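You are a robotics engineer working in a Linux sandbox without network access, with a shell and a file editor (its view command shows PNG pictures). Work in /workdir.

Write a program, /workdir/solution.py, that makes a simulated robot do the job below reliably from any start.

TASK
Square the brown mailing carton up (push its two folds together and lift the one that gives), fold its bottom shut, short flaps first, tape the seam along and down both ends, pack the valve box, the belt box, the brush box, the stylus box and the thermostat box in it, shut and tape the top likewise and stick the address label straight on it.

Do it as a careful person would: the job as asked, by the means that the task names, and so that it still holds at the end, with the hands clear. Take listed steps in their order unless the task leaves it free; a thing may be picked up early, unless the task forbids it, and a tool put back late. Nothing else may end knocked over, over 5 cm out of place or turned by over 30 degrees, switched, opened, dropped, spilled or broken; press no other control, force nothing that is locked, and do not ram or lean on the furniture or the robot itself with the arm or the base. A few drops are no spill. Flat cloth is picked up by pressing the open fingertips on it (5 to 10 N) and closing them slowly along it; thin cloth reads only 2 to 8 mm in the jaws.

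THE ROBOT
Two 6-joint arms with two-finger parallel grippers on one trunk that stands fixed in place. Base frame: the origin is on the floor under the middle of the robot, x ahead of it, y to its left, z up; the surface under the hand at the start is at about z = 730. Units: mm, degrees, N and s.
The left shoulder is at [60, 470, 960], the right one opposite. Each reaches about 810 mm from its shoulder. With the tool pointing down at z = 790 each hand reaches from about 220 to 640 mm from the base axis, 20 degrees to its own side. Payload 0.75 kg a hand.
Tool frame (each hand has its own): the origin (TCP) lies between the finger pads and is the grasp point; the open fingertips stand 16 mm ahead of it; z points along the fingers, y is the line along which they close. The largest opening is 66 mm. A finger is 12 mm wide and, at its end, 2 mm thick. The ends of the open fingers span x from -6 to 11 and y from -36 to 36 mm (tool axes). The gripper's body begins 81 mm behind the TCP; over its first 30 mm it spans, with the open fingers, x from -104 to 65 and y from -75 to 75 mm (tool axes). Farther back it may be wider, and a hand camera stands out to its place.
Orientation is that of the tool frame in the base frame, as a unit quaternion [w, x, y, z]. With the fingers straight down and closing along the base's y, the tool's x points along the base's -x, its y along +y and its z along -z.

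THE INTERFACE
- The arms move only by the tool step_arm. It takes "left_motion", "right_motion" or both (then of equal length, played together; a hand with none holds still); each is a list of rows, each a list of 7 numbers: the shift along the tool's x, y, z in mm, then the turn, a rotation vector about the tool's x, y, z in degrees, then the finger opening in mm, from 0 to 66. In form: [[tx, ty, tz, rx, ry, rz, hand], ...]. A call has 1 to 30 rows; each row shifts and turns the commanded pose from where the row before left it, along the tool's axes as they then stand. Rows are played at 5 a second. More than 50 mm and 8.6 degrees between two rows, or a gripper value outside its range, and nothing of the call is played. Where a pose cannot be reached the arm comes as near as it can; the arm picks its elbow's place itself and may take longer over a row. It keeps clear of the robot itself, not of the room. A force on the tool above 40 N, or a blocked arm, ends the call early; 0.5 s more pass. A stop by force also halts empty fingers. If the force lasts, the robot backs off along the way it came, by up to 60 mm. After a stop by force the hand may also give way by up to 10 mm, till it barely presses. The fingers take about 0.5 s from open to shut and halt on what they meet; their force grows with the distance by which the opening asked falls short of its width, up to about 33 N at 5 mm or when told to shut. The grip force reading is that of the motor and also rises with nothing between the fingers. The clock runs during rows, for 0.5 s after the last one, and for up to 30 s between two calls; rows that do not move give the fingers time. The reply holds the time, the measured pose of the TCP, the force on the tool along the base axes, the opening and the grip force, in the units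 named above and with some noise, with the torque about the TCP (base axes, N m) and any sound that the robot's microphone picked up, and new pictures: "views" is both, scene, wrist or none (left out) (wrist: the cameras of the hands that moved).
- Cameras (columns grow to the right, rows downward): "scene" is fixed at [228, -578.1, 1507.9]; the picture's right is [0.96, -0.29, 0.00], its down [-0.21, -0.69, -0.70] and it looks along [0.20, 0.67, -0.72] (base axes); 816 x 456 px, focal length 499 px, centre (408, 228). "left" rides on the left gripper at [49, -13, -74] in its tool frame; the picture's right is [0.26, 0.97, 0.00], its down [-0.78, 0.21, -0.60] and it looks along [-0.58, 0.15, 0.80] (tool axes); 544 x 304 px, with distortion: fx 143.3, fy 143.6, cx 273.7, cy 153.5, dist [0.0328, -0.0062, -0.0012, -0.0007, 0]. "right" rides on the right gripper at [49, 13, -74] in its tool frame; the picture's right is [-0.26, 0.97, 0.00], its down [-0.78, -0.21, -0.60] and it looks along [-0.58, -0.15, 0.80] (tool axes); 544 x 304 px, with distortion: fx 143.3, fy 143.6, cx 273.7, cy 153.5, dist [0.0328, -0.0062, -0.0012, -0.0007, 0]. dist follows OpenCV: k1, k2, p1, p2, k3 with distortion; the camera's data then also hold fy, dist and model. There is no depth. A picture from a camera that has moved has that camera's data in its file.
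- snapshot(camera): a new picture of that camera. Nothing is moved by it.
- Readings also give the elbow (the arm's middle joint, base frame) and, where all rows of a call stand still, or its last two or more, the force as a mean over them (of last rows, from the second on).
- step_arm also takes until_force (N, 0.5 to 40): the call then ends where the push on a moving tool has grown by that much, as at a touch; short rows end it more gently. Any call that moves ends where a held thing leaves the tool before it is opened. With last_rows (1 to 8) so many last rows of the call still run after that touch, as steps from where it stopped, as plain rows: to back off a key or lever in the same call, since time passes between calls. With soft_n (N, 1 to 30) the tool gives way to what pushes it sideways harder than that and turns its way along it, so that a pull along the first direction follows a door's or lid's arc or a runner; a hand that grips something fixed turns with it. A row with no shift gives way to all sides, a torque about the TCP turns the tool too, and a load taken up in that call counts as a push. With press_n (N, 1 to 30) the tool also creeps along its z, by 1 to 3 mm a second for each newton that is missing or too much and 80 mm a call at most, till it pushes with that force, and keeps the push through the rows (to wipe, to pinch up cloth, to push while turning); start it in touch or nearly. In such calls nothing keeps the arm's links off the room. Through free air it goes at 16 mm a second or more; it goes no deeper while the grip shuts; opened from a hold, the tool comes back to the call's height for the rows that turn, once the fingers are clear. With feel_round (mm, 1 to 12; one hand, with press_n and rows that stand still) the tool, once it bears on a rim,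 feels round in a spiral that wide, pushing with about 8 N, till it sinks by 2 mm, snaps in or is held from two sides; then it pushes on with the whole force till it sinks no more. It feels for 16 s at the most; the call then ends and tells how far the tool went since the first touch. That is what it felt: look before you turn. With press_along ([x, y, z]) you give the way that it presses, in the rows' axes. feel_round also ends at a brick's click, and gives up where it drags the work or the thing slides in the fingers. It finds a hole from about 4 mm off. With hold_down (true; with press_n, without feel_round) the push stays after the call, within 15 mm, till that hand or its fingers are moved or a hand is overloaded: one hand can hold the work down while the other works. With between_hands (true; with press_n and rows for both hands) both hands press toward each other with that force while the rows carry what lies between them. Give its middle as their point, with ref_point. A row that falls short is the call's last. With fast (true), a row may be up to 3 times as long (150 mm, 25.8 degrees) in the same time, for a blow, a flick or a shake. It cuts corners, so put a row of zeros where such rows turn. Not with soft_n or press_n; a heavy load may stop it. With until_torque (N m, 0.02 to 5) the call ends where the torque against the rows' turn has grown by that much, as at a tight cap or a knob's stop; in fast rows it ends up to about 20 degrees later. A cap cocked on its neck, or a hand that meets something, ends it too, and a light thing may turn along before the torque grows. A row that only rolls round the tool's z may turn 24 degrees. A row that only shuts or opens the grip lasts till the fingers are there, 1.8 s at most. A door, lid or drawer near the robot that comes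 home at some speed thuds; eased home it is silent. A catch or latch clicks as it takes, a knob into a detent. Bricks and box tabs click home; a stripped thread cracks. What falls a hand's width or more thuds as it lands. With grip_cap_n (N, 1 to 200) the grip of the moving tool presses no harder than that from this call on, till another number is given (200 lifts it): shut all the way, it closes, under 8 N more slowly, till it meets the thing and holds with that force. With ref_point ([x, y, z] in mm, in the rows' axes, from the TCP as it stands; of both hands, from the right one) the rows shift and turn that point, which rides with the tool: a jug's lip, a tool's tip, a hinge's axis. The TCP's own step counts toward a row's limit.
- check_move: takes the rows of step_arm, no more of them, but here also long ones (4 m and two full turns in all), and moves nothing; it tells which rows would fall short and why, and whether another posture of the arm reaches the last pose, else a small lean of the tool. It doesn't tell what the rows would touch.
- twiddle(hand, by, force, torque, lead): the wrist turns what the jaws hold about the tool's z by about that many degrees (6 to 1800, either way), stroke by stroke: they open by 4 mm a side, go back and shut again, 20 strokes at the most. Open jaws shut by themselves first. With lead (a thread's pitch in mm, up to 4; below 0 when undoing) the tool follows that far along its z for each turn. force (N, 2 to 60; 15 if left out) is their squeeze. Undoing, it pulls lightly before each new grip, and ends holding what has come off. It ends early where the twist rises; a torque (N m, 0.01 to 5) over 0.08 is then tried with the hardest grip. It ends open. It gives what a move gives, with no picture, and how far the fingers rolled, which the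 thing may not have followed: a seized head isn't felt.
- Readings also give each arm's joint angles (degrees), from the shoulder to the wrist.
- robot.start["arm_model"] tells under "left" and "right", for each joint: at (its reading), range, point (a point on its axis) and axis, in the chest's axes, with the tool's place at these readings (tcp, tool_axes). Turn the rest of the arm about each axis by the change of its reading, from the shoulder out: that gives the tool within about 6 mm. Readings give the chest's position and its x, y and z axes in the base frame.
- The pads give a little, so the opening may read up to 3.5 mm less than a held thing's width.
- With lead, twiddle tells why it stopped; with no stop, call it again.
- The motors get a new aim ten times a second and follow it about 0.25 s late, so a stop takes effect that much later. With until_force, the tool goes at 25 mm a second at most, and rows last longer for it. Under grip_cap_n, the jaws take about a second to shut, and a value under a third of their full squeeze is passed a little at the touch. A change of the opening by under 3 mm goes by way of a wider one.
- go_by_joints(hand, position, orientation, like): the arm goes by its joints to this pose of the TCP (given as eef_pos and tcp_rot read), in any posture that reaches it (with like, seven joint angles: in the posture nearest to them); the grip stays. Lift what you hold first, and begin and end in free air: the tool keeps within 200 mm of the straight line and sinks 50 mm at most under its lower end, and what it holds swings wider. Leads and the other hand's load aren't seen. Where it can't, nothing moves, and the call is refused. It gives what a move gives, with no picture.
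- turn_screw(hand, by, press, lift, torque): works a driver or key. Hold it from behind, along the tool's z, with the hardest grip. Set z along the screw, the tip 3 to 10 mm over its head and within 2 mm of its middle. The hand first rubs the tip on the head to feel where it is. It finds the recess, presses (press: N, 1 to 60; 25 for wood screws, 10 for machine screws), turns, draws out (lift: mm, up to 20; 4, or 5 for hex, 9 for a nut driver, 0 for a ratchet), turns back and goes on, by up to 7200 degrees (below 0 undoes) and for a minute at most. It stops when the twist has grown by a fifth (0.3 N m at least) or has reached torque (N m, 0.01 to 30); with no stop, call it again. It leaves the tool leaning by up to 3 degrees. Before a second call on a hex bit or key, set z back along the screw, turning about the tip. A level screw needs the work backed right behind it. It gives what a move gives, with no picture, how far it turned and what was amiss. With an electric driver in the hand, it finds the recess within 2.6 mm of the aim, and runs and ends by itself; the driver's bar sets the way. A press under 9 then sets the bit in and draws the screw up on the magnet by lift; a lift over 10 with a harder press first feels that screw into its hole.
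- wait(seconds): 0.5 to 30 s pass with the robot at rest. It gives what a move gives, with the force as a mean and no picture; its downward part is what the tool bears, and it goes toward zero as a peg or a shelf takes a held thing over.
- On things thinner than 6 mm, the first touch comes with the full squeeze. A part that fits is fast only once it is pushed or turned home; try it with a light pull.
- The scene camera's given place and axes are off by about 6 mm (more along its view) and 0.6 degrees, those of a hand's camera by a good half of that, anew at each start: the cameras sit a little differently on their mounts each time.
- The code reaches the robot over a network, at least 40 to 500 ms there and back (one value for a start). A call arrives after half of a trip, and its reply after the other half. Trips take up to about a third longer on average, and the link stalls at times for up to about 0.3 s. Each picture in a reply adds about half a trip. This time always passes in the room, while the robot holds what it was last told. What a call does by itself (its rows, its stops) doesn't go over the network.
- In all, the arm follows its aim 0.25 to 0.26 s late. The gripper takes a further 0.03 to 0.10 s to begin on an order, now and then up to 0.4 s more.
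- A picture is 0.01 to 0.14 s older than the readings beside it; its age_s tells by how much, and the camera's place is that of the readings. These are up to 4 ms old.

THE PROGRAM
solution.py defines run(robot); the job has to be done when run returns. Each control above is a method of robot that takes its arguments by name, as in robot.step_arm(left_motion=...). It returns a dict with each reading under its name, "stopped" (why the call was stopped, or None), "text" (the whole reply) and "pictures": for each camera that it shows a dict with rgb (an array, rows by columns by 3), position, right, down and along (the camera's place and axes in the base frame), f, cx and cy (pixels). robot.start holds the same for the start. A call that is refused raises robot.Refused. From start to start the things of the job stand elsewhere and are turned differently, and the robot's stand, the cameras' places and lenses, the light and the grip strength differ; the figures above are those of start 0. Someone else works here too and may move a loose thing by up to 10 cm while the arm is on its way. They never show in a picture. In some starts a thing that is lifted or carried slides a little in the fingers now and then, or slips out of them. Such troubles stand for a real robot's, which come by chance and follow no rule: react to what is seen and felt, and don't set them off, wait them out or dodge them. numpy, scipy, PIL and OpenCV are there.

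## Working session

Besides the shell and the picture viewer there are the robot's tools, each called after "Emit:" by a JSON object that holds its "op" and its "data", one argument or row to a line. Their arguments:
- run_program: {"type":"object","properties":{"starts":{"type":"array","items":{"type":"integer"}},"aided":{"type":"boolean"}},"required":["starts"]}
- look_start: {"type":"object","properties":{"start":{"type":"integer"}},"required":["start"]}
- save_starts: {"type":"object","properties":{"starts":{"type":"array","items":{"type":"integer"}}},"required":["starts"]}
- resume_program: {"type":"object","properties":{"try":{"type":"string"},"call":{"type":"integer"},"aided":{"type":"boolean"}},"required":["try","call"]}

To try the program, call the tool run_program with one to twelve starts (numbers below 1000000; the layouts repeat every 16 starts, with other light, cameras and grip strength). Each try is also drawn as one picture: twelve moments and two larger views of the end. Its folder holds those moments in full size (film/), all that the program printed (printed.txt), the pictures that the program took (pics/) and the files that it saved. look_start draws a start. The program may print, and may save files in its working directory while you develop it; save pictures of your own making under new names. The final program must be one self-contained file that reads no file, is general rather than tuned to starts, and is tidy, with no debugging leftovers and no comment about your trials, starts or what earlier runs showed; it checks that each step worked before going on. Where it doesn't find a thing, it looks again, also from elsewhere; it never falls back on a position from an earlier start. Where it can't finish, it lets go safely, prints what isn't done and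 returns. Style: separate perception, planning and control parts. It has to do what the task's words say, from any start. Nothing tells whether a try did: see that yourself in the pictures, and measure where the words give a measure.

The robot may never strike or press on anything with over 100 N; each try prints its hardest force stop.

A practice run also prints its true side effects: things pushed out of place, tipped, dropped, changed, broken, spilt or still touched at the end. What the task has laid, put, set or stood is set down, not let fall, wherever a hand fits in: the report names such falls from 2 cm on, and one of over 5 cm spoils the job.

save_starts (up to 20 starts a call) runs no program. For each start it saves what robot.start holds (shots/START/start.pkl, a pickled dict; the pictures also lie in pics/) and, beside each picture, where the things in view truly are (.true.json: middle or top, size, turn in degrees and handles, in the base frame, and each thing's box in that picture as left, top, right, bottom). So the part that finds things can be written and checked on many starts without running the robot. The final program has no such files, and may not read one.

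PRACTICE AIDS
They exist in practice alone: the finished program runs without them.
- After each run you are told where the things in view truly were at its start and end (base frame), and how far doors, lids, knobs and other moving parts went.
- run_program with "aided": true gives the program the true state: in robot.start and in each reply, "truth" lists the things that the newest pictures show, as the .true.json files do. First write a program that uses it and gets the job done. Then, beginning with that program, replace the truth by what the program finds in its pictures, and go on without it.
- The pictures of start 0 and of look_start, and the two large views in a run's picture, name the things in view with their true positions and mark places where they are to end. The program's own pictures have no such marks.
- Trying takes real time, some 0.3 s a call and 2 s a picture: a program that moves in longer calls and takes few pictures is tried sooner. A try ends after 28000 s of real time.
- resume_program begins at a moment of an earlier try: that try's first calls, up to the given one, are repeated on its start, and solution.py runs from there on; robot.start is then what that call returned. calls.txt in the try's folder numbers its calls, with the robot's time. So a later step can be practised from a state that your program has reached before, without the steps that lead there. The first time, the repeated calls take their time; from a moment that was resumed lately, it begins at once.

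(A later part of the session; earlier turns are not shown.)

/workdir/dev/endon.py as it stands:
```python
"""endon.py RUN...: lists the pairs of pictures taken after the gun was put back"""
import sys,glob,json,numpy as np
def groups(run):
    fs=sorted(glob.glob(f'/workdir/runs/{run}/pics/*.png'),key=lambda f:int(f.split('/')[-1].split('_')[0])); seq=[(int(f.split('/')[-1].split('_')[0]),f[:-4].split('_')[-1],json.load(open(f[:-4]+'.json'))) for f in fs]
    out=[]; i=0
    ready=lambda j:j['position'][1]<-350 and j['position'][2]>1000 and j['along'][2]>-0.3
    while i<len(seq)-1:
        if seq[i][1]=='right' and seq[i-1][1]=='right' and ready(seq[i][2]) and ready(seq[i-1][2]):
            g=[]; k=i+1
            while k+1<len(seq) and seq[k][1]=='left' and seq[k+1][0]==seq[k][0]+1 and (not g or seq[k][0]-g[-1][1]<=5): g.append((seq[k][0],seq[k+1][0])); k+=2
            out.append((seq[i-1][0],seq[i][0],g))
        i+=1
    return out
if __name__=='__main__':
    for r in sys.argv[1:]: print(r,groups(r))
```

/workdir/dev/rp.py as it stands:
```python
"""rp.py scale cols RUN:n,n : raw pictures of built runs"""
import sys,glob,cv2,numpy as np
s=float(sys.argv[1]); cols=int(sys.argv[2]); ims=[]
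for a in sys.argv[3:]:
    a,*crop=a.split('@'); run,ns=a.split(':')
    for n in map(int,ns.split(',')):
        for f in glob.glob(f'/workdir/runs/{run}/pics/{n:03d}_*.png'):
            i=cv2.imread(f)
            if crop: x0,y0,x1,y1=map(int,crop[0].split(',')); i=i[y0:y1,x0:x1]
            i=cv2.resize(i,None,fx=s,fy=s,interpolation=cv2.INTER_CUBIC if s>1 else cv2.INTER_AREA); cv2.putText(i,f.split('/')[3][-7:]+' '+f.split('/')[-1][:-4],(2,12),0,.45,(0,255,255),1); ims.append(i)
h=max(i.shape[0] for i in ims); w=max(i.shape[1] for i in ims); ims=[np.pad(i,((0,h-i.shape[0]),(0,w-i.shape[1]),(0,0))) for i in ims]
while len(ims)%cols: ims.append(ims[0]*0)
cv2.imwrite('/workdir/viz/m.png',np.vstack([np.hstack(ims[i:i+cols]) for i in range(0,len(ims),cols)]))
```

View /workdir/viz/t081a.png

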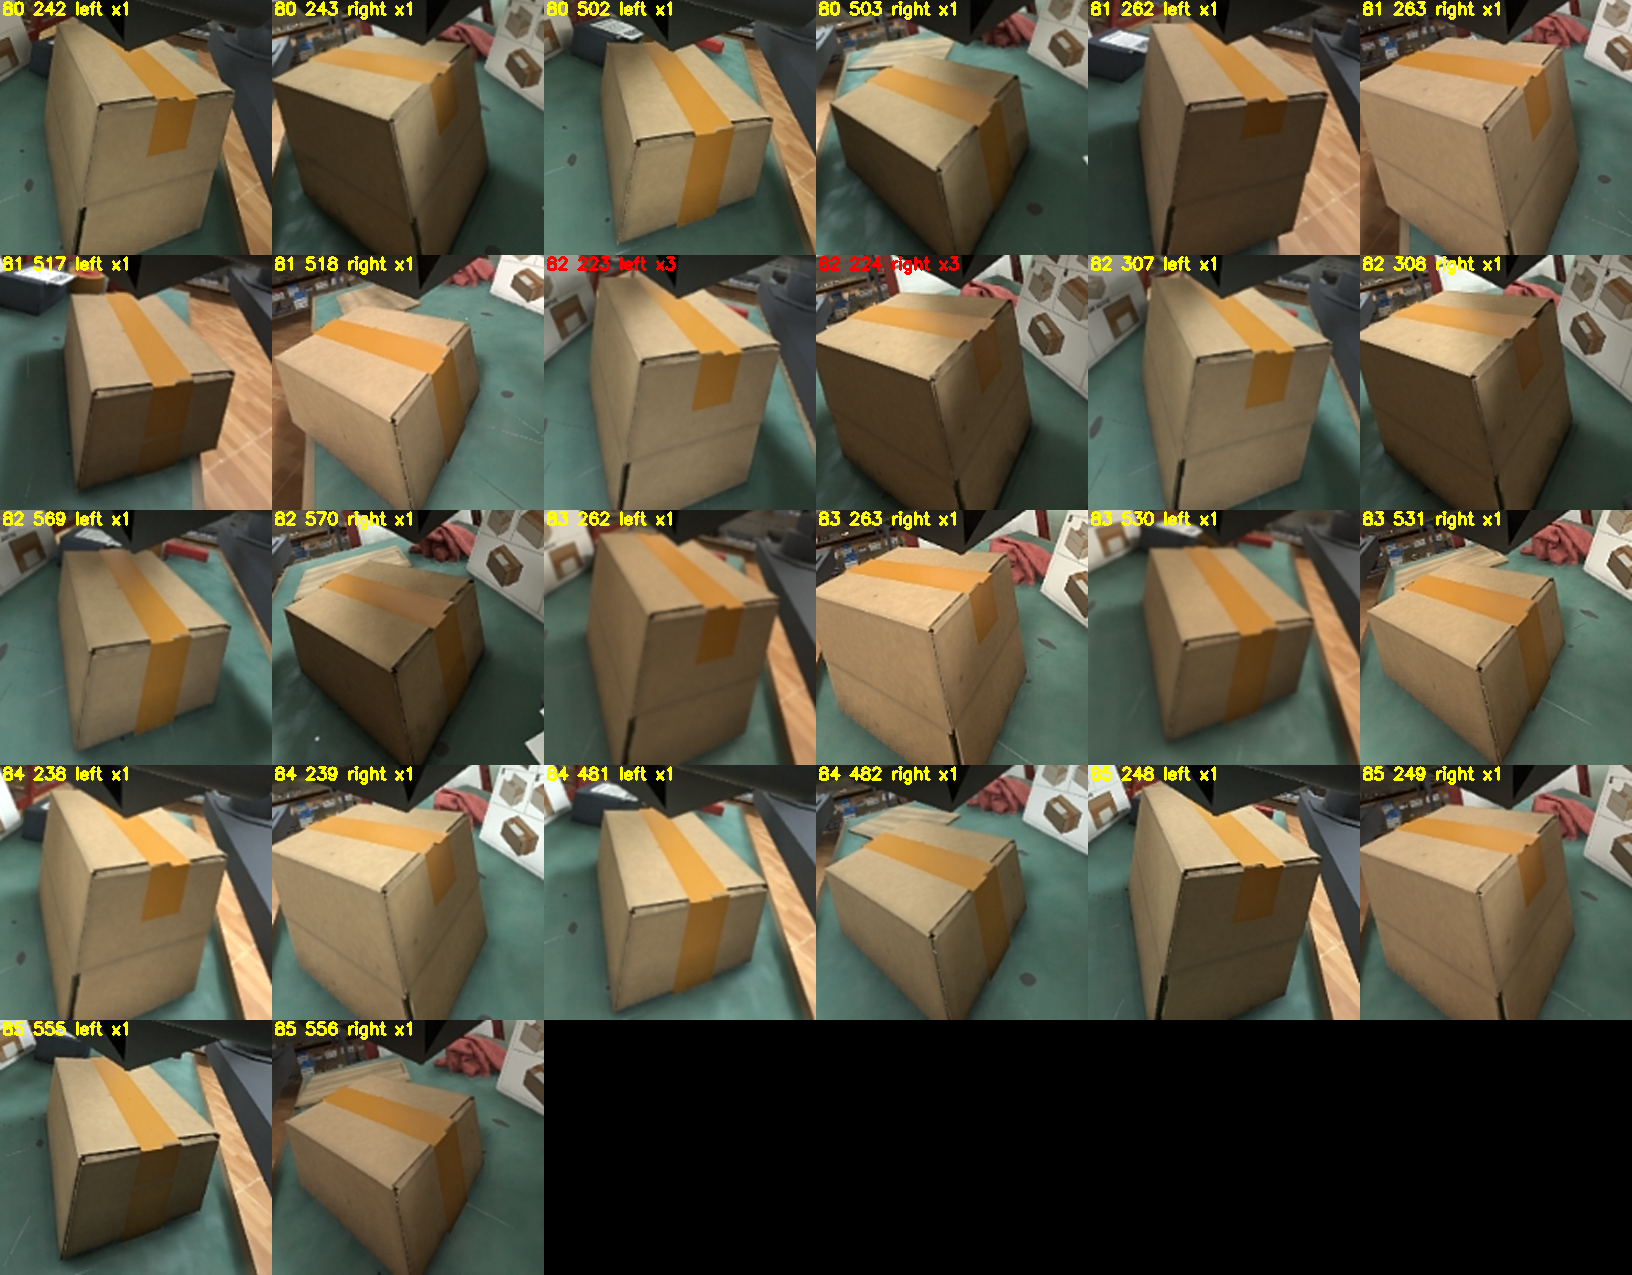

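View /workdir/viz/t081b.png

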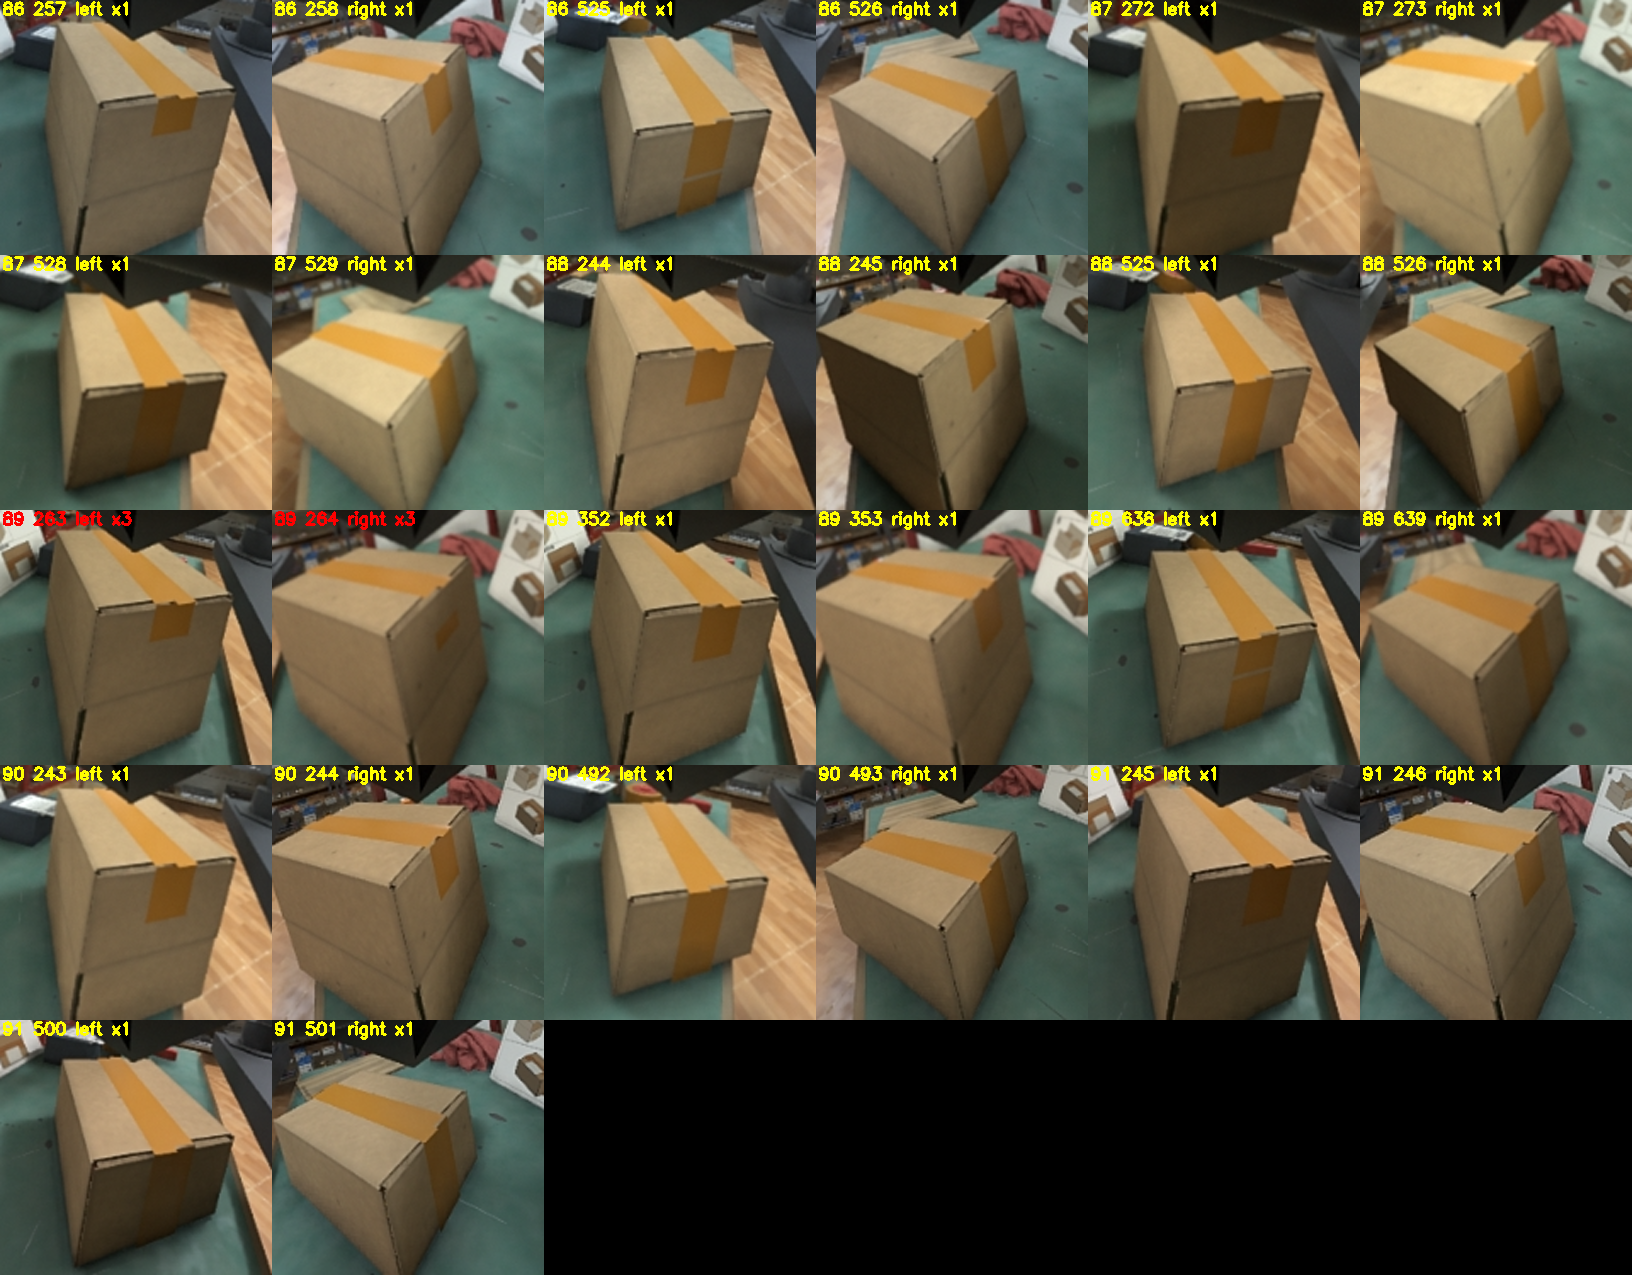

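```bash
cd /workdir/dev; cat > t91.py <<'E'
import glob,cv2,numpy as np
ims=[]
for s in range(80,92):
    fs=sorted(glob.glob(f'/workdir/runs/081_start{s}/pics/*.png'),key=lambda f:int(f.split('/')[-1].split('_')[0]))
    print(s,[f.split('/')[-1][:-4] for f in fs[-5:]])
    f=[f for f in fs if 'scene' not in f][-1]
    i=cv2.imread(f)[0:190,150:400]; i=cv2.resize(i,None,fx=1.6,fy=1.6,interpolation=cv2.INTER_CUBIC)[::-1,::-1].copy()
    cv2.putText(i,f'{s} {f.split("/")[-1][:-4]}',(2,14),0,.55,(0,255,255),2); ims.append(i)
cv2.imwrite('/workdir/viz/l081.png',np.vstack([np.hstack(ims[i:i+4]) for i in range(0,12,4)]))
E
python3 t91.py; ls ../runs/081_start80/film ../runs/081_start80; sed -n '/def check_packed/,/^$/p' ../src/e_job.py; grep -n "STEPS\|steps = " -A28 ../src/e_job.py | head -70
```

```text
80 ['536_left', '549_left', '550_right', '562_left', '563_right']
81 ['549_left', '563_left', '564_right', '575_left', '576_right']
82 ['601_left', '614_left', '615_right', '625_left', '626_right']
83 ['566_left', '578_left', '579_right', '589_left', '590_right']
84 ['514_left', '527_left', '528_right', '538_left', '539_right']
85 ['588_left', '601_left', '602_right', '614_left', '615_right']
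86 ['561_left', '575_left', '576_right', '586_left', '587_right']
87 ['559_left', '571_left', '572_right', '584_left', '585_right']
88 ['558_left', '571_left', '572_right', '584_left', '585_right']
89 ['671_left', '684_left', '685_right', '696_left', '697_right']
90 ['526_left', '540_left', '541_right', '551_left', '552_right']
91 ['534_left', '547_left', '548_right', '558_left', '559_right']
../runs/081_start80:
calls.txt
film
film.png
pics
printed.txt
solution.py

../runs/081_start80/film:
00_0s.png
01_45s.png
02_75s.png
03_115s.png
04_174s.png
05_254s.png
06_326s.png
07_459s.png
08_629s.png
09_830s.png
10_924s.png
11_1033s.png
291:        steps = self.steps()
292-        tries = [0] * len(steps)
293-        while at < len(steps):
294-            (name, step), self.failures = steps[at], tries[at]
295-            self.moves.begin(at, name)
296-            try:
297-                if self.doubts:
298-                    self.see_carton()
299-                step()
300-                at += 1
301-            except Trouble as trouble:
302-                print(f'Trouble with "{name}": {trouble}')
303-                self.moves.let_go()
304-                tries[at] += 1
305-                if tries[at] == TRIES:
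306-                    self.moves.give_up()
307-                    break
308-                if isinstance(trouble, Undone):
309-                    at = max(k for k in range(at + 1) if steps[k][1] == trouble.step)
310-        return [name for name, _ in steps[at:]]
311-
312-
313-def run(robot):
314-    undone = Job(robot).run()
315-    print('Not done: ' + ', '.join(undone) if undone else 'The carton is packed, taped and labelled.')
```

View /workdir/viz/l081.png

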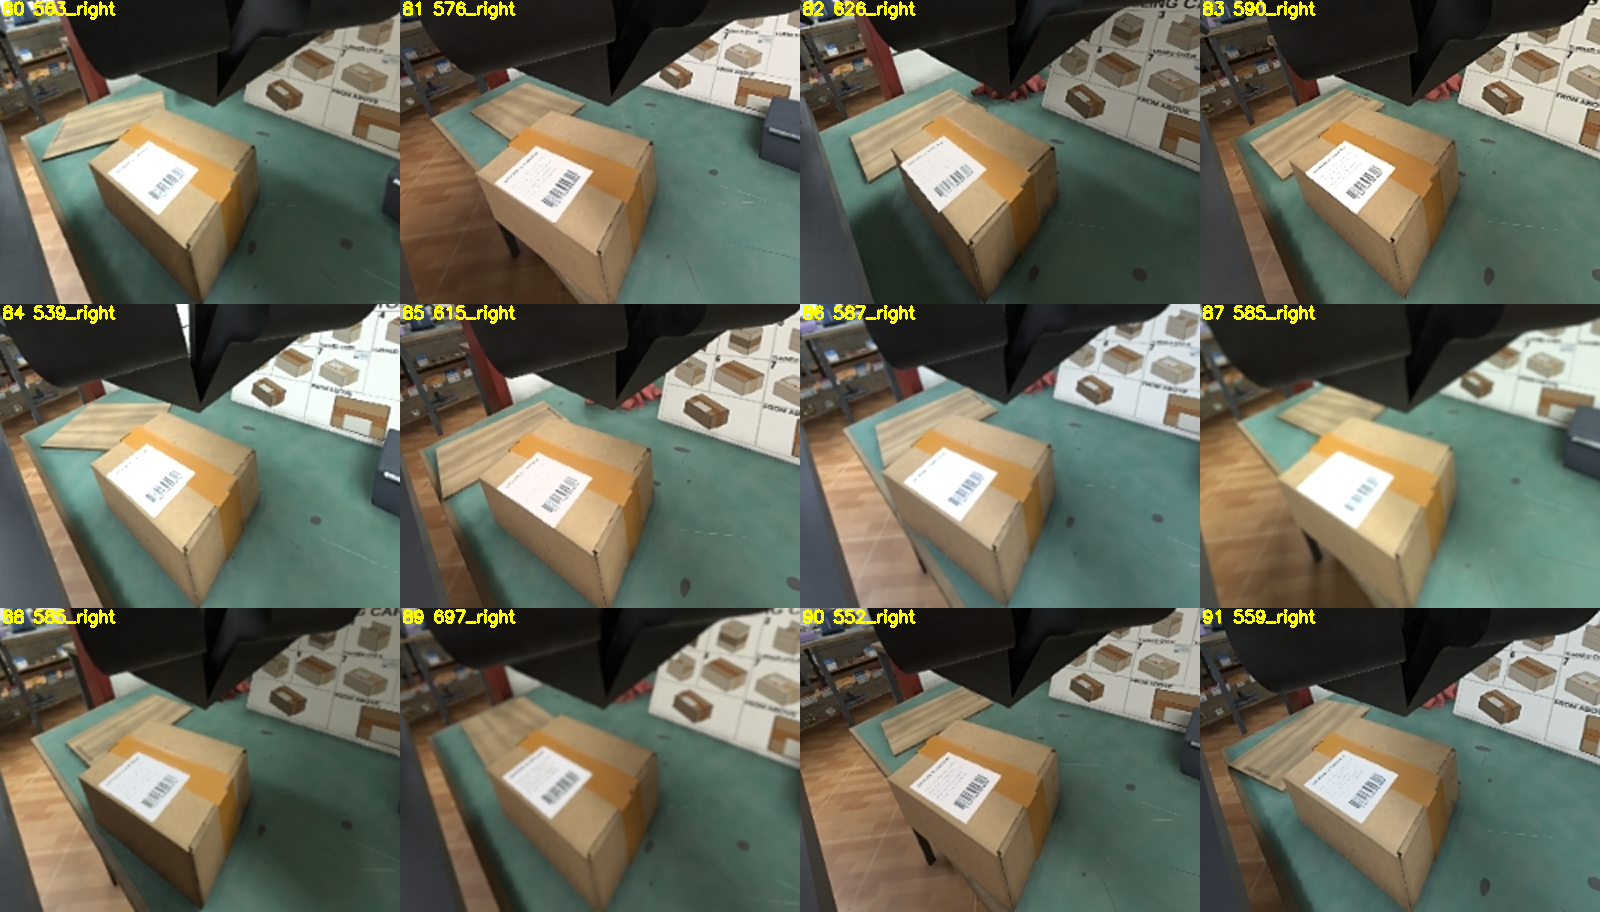

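```bash
cd /workdir; grep -n "LABEL\b.*=\|LABEL_[A-Z]* =\|^LENGTH\|^WIDTH\|HALF" src/*.py | head -20; sed -n '/def take_label/,$p' src/d2_moves.py; sed -n '/def label(self)/,/def run(self)/p' src/e_job.py; cd dev; python3 rp.py 4 2 081_start82:625,626@200,20,370,170 081_start83:589,590@200,20,370,170
```

```text
src/c2_eyes.py:16:LABEL = Shape('white', [block((-57, 57), (-38, 38), (0, 0.3))], step=6)
src/c2_eyes.py:173:        things[LABEL] = self.find(right, LABEL, table.shifted(340, -840, 75), 130, 45, 0.4)
src/d2_moves.py:18:LABEL_SPOT = (4, -41, 1.5)                              # on the near top flap, beside the seam
src/d2_moves.py:19:HANGING_LABEL = block((-20, 0, 20), [-20], (70, 85))    # points of the pinched label's lower half, in the tool's frame
    def take_label(self, label, last_look):
        """Pinches the end that overhangs the feeder and peels the label off. Its first axis points away from that end."""
        def tab(x, z, grip=None):
            return label.way((x - 57, 0, z), pointing(0, 20, 90), grip)

        self.approach(30, right=tab(-30, 90))
        self.body.move(right=tab(-15, 2), speed=20)
        self.body.settle('right')
        last_look()
        self.body.move(right=[tab(14, 2), tab(14, 2, 0)], speed=8, still=2)
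        self.body.move(right=[tab(19, 25), tab(29, 55)], speed=4)
        self.body.move(right=tab(20, 130), speed=12)
        self.mark('peeled')
        self.label_held = True

    def lay_label(self, spot, last_look):
        """Lands the label's free end and rolls it down, so that its middle comes to `spot`."""
        body = self.body

        def pinch(u, z, grip=None):
            return spot.way((u, 0, z), pointing(180, 28, 90), grip)

        def finger(z, push=0.0):
            return spot.way((-20, 0, z), pointing(0, 50), 0, -push * Z)

        self.carrying('right', points=block((-40, 40), (-100, 100), (20, 110)))
        self.approach(right=pinch(19, 130))
        spot = last_look(body.where('right').tcp + HANGING_LABEL @ body.where('right').R.T)
        body.move(right=pinch(19, 78), speed=12)
        body.settle('right')
        self.mark('a')
        body.move(right=pinch(19, 60), speed=3)
        self.label_held = False
        self.mark('b')
        body.move(right=[pinch(-57 + np.sqrt(98 ** 2 - z ** 2), z) for z in (50, 40, 30, 20, 10, 6)], speed=4)
        self.mark('c')
        self.approach(0, left=finger(60))
        body.move(left=[finger(15), finger(4, 8)], speed=8)
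        self.mark('d')
        body.move(right=[pinch(41, 7, 6), pinch(41, 7, 6)], still=2)
        body.move(right=[pinch(72, 10), pinch(95, 40)], speed=4)
        self.carrying('right')
        self.mark('e')
        body.move(left=finger(50), right=pinch(110, 80))

    def rub_label(self, label):
        """Both hands stroke the label from its middle outward, lane by lane; their pulls on the carton cancel."""
        def finger(end, u, v, z, push=0.0):
            return label.way((end * u, v, z), pointing(90 + 90 * end, 47), 0, -push * Z)

        self.enter(finger, 60, 0, 70)
        self.both(finger, (26, 0, 20))
        self.body.settle('left', 'right')
        for v in 0, -26, 26:
            self.both(finger, (26, v, 12), (26, v, 2, 5.5), (50, v, 2, 5.5), (50, v, 12), speed=8)
        self.both(finger, (70, 0, 80))

    def mark(self, name):
        pass

    def begin(self, at, name):
        pass
    def label(self):
        def spot(hanging):
            self.see_carton(hands=['left'])
            self.moves.label_held = self.eyes.shows(self.views, LABEL.paint, hanging)
            if not self.moves.label_held:
                raise Trouble('the label is not in the fingers')
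            return self.rim.shifted(*LABEL_SPOT)

        if not self.moves.label_held:
            if self.failures and self.see_label():
                return
            self.bring(PACKING)
            label = self.see('right', LABEL)
            self.moves.take_label(label, lambda: self.last_look(LABEL, label, 'right'))
        self.moves.lay_label(self.rim.shifted(*LABEL_SPOT), spot)

    def see_label(self):
        """The label's place on the carton, or None."""
        def find():
            return self.eyes.find(self.views, LABEL, self.rim.shifted(*LABEL_SPOT), 60, 40)

        return find() if self.see_carton(lambda form: find()) else None

    def rub(self):
        label = self.see_label()
        if label is None:
            raise Undone('the label is not on the carton', self.label)
        self.moves.rub_label(label)
        label = self.see_label()
        if label is None or abs(wrap(label.yaw - self.carton.yaw, 180)) > 6:
            raise Trouble('the label does not lie straight')

    def steps(self):
        def shutting(side):
            return [(f'fold the short {side} flaps', self.fold_short), (f'fold the long {side} flaps', self.fold_long),
                    (f'tape the {side}', self.tape)]

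        return [('find the things', self.survey), ('square the carton up', self.square),
                ('stand it on its top flaps', self.stand), ('spread the long bottom flaps', self.flare), *shutting('bottom'),
                ('turn the carton over', self.turn_over), ('spread the long top flaps', self.flare),
                *((f'pack the {name} box', partial(self.pack, name)) for name in BOXES),
                ('see the packed carton', self.see_carton), *shutting('top'), ('stick the label on', self.label),
                ('rub the label down', self.rub), ('clear the hands', self.moves.park)]

    # ---- running the steps ----

    def run(self, at=0):
        """Goes through the steps, and gives the names of those that are left undone."""
        steps = self.steps()
        tries = [0] * len(steps)
        while at < len(steps):
            (name, step), self.failures = steps[at], tries[at]
            self.moves.begin(at, name)
            try:
                if self.doubts:
                    self.see_carton()
                step()
                at += 1
            except Trouble as trouble:
                print(f'Trouble with "{name}": {trouble}')
                self.moves.let_go()
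                tries[at] += 1
                if tries[at] == TRIES:
                    self.moves.give_up()
                    break
                if isinstance(trouble, Undone):
                    at = max(k for k in range(at + 1) if steps[k][1] == trouble.step)
        return [name for name, _ in steps[at:]]


def run(robot):
    undone = Job(robot).run()
    print('Not done: ' + ', '.join(undone) if undone else 'The carton is packed, taped and labelled.')
```

View /workdir/viz/m.png

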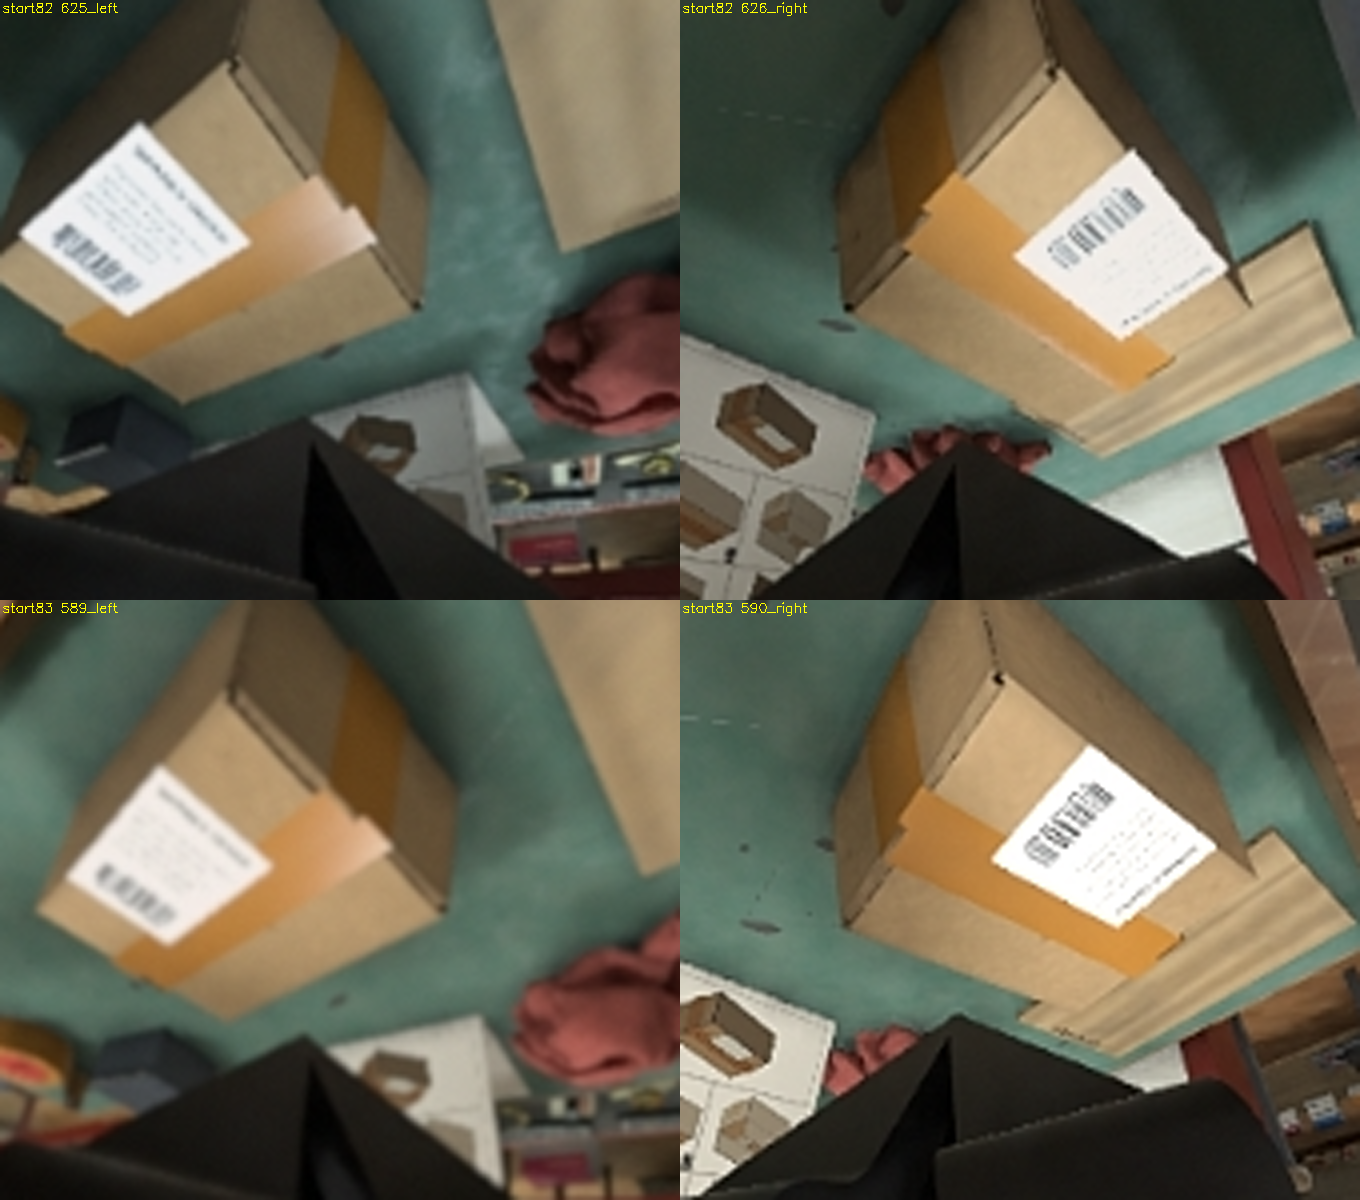

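View /workdir/runs/081_start82/film.png

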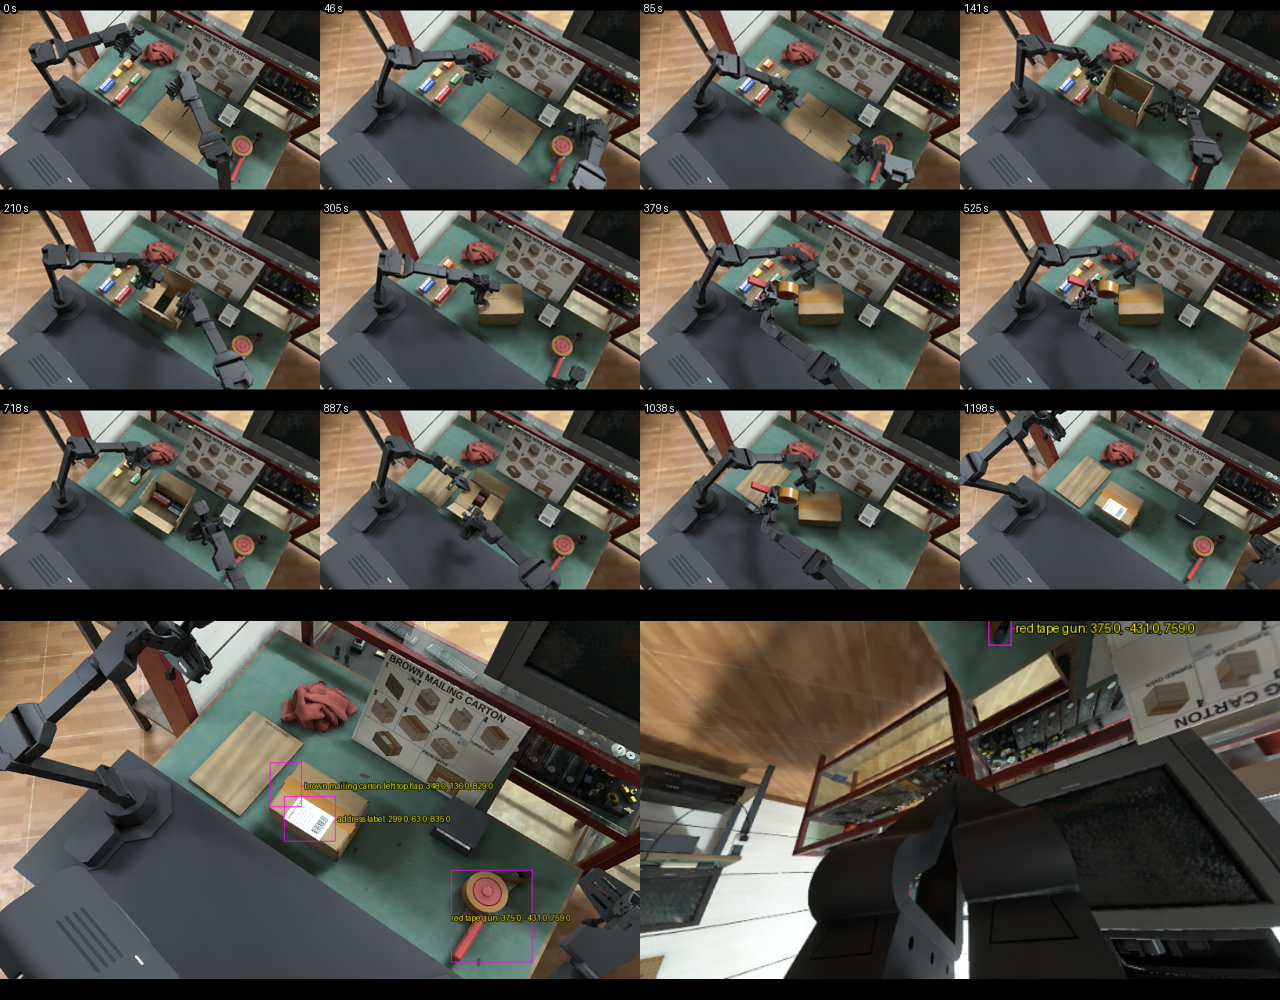

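```bash
cd /workdir/dev; cat > t92.py <<'E'
import glob,cv2,numpy as np,json
from endon import groups
# the instruction card
ims=[]
for f in ['/workdir/runs/081_start82/film/00_0s.png','/workdir/runs/081_start80/film/00_0s.png']:
    i=cv2.imread(f); print(i.shape); ims.append(i)
i=cv2.imread('/workdir/runs/081_start82/film/'+sorted(__import__('os').listdir('/workdir/runs/081_start82/film'))[-1])
cv2.imwrite('/workdir/viz/card.png',cv2.resize(i[30:260,430:690],None,fx=4,fy=4,interpolation=cv2.INTER_CUBIC))
lab={80:(321,50,6,354,130),81:(334,38,8,368,112),82:(299,63,1,348,136),83:(313,54,8,350,133),84:(312,16,4,350,91),85:(311,50,10,344,129),86:(315,48,10,343,131),87:(335,38,9,367,115),88:(324,54,9,354,132),89:(309,49,7,342,119),90:(342,52,9,369,132),91:(322,46,10,349,124)}
o=[(x-a)*np.cos(np.radians(t))+(y-b)*np.sin(np.radians(t)) for x,y,t,a,b in lab.values()]; print(np.round(o,1),np.mean(o),np.std(o))
for s in range(80,92):
    fs=sorted(glob.glob(f'/workdir/runs/081_start{s}/pics/*.png'),key=lambda f:int(f.split('/')[-1].split('_')[0]))
    a=groups(f'081_start{s}')[-1][0]
    print(s,[f.split('/')[-1][:-4] for f in fs if int(f.split('/')[-1].split('_')[0])<a][-18:])
E
python3 t92.py; grep -n "HALF\|^CARTON\|^LONG\|^WIDE" ../src/*.py | head -5
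```

```text
(400, 640, 3)
(400, 640, 3)
[-41.2 -44.  -50.3 -47.6 -43.1 -46.2 -42.  -43.7 -41.8 -41.3 -39.2 -40.1] -43.37330272120479 3.1059385132437054
80 ['316_left', '332_left', '336_left', '350_left', '353_left', '369_left', '374_left', '389_left', '390_right', '402_left', '403_right', '419_left', '420_right', '434_left', '435_right', '441_right', '444_right', '449_right']
81 ['322_left', '339_left', '344_left', '360_left', '365_left', '381_left', '386_left', '401_left', '402_right', '414_left', '415_right', '431_left', '432_right', '446_left', '447_right', '453_right', '456_right', '462_right']
82 ['387_left', '415_left', '416_right', '419_left', '424_left', '440_left', '445_left', '461_left', '462_right', '472_left', '473_right', '489_left', '490_right', '503_left', '504_right', '510_right', '513_right', '517_right']
83 ['342_left', '369_left', '370_right', '373_left', '378_left', '394_left', '401_left', '417_left', '418_right', '430_left', '431_right', '447_left', '448_right', '461_left', '462_right', '468_right', '471_right', '475_right']
84 ['297_left', '313_left', '316_left', '332_left', '337_left', '353_left', '356_left', '370_left', '371_right', '382_left', '383_right', '399_left', '400_right', '413_left', '414_right', '420_right', '423_right', '429_right']
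85 ['359_left', '366_left', '379_left', '384_left', '400_left', '405_left', '422_left', '423_right', '432_left', '433_right', '450_left', '451_right', '464_left', '465_right', '472_right', '475_right', '479_right', '484_right']
86 ['333_left', '350_left', '355_left', '371_left', '376_left', '393_left', '398_left', '414_left', '415_right', '424_left', '425_right', '442_left', '443_right', '456_left', '457_right', '464_right', '467_right', '473_right']
87 ['345_left', '361_left', '367_left', '381_left', '386_left', '401_left', '404_left', '419_left', '420_right', '431_left', '432_right', '448_left', '449_right', '461_left', '462_right', '470_right', '473_right', '476_right']
88 ['352_left', '355_left', '370_left', '376_left', '390_left', '395_left', '410_left', '411_right', '422_left', '423_right', '439_left', '440_right', '454_left', '455_right', '461_right', '464_right', '467_right', '471_right']
89 ['447_left', '463_left', '466_left', '482_left', '487_left', '502_left', '503_right', '517_left', '518_right', '528_left', '529_right', '544_left', '545_right', '558_left', '559_right', '565_right', '568_right', '571_right']
90 ['301_left', '315_left', '321_left', '336_left', '342_left', '359_left', '364_left', '379_left', '380_right', '391_left', '392_right', '408_left', '409_right', '423_left', '424_right', '431_right', '434_right', '440_right']
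91 ['307_left', '323_left', '328_left', '343_left', '347_left', '363_left', '367_left', '382_left', '383_right', '394_left', '395_right', '412_left', '413_right', '430_left', '431_right', '438_right', '441_right', '446_right']
../src/c2_eyes.py:24:CARTON_PAINT = 'card orange'
```

View /workdir/viz/card.png

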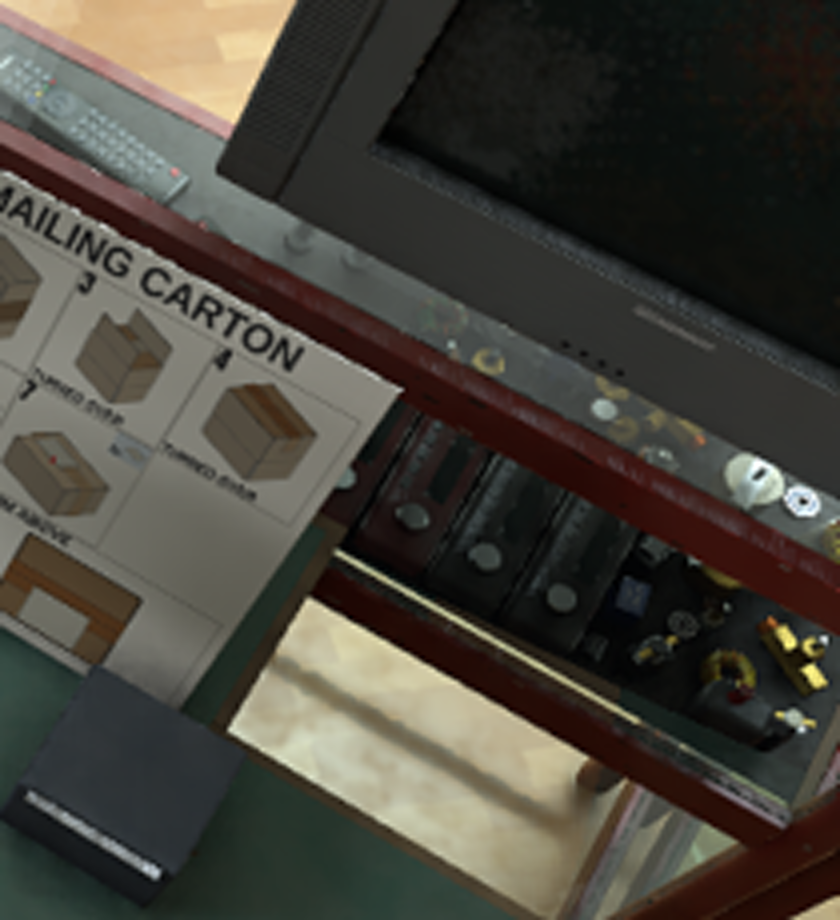

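```bash
cd /workdir/dev; python3 rp.py 2 4 $(for p in 80:390 81:402 82:462 83:418 84:371 85:423 86:415 87:420 88:411 89:518 90:380 91:383; do echo 081_start$p@180,0,380,150; done); cp ../viz/m.png ../viz/p081.png; python3 rp.py 3.4 3 081_start81:262@200,40,320,130 081_start86:257@200,40,320,130 081_start89:638@200,10,320,100 081_start85:555@200,10,320,100 081_start91:500@200,10,320,100 081_start81:517@200,10,320,100; sed -n '/def taped/,/^$/p' ../src/c2_eyes.py
```

```text
    def taped(views, rim):
        """The least share, of the seam and of 35 mm down each end, that is seen to have the tape's deeper colour."""
        path = np.array([s for s in range(-148, 149, 4) if abs(abs(s) - 113.5) > 4], float)
        on_top = np.abs(path) < 113.5
        points = rim.origin + np.stack([path.clip(-113.5, 113.5), 0 * path, np.minimum(115 - np.abs(path), 1.5)], 1) @ rim.R.T
        normals = np.where(on_top[:, None], Z, np.sign(path)[:, None] * rim.R[:, 0])
        seen, taped = np.zeros((2, len(path)), bool)
        for view in views:
            pixels, sight = view.project(points + np.multiply.outer([-50, 0, 50], rim.R[:, 1])[:, None]), view.pose[0] - points
            clear = (sample(view.clear, pixels[1]) > 0.99) & ((sight * normals).sum(1) > 0.2 * np.linalg.norm(sight, axis=1))
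            near, middle, far = np.linalg.norm(sample(view.chroma().astype(np.float32), pixels), axis=2)
            seen |= clear
            taped |= clear & (middle > np.maximum(near, far) + 0.06)
        return min(taped[part].sum() / max(seen[part].sum(), 3) for part in (on_top, path < -113.5, path > 113.5))
```

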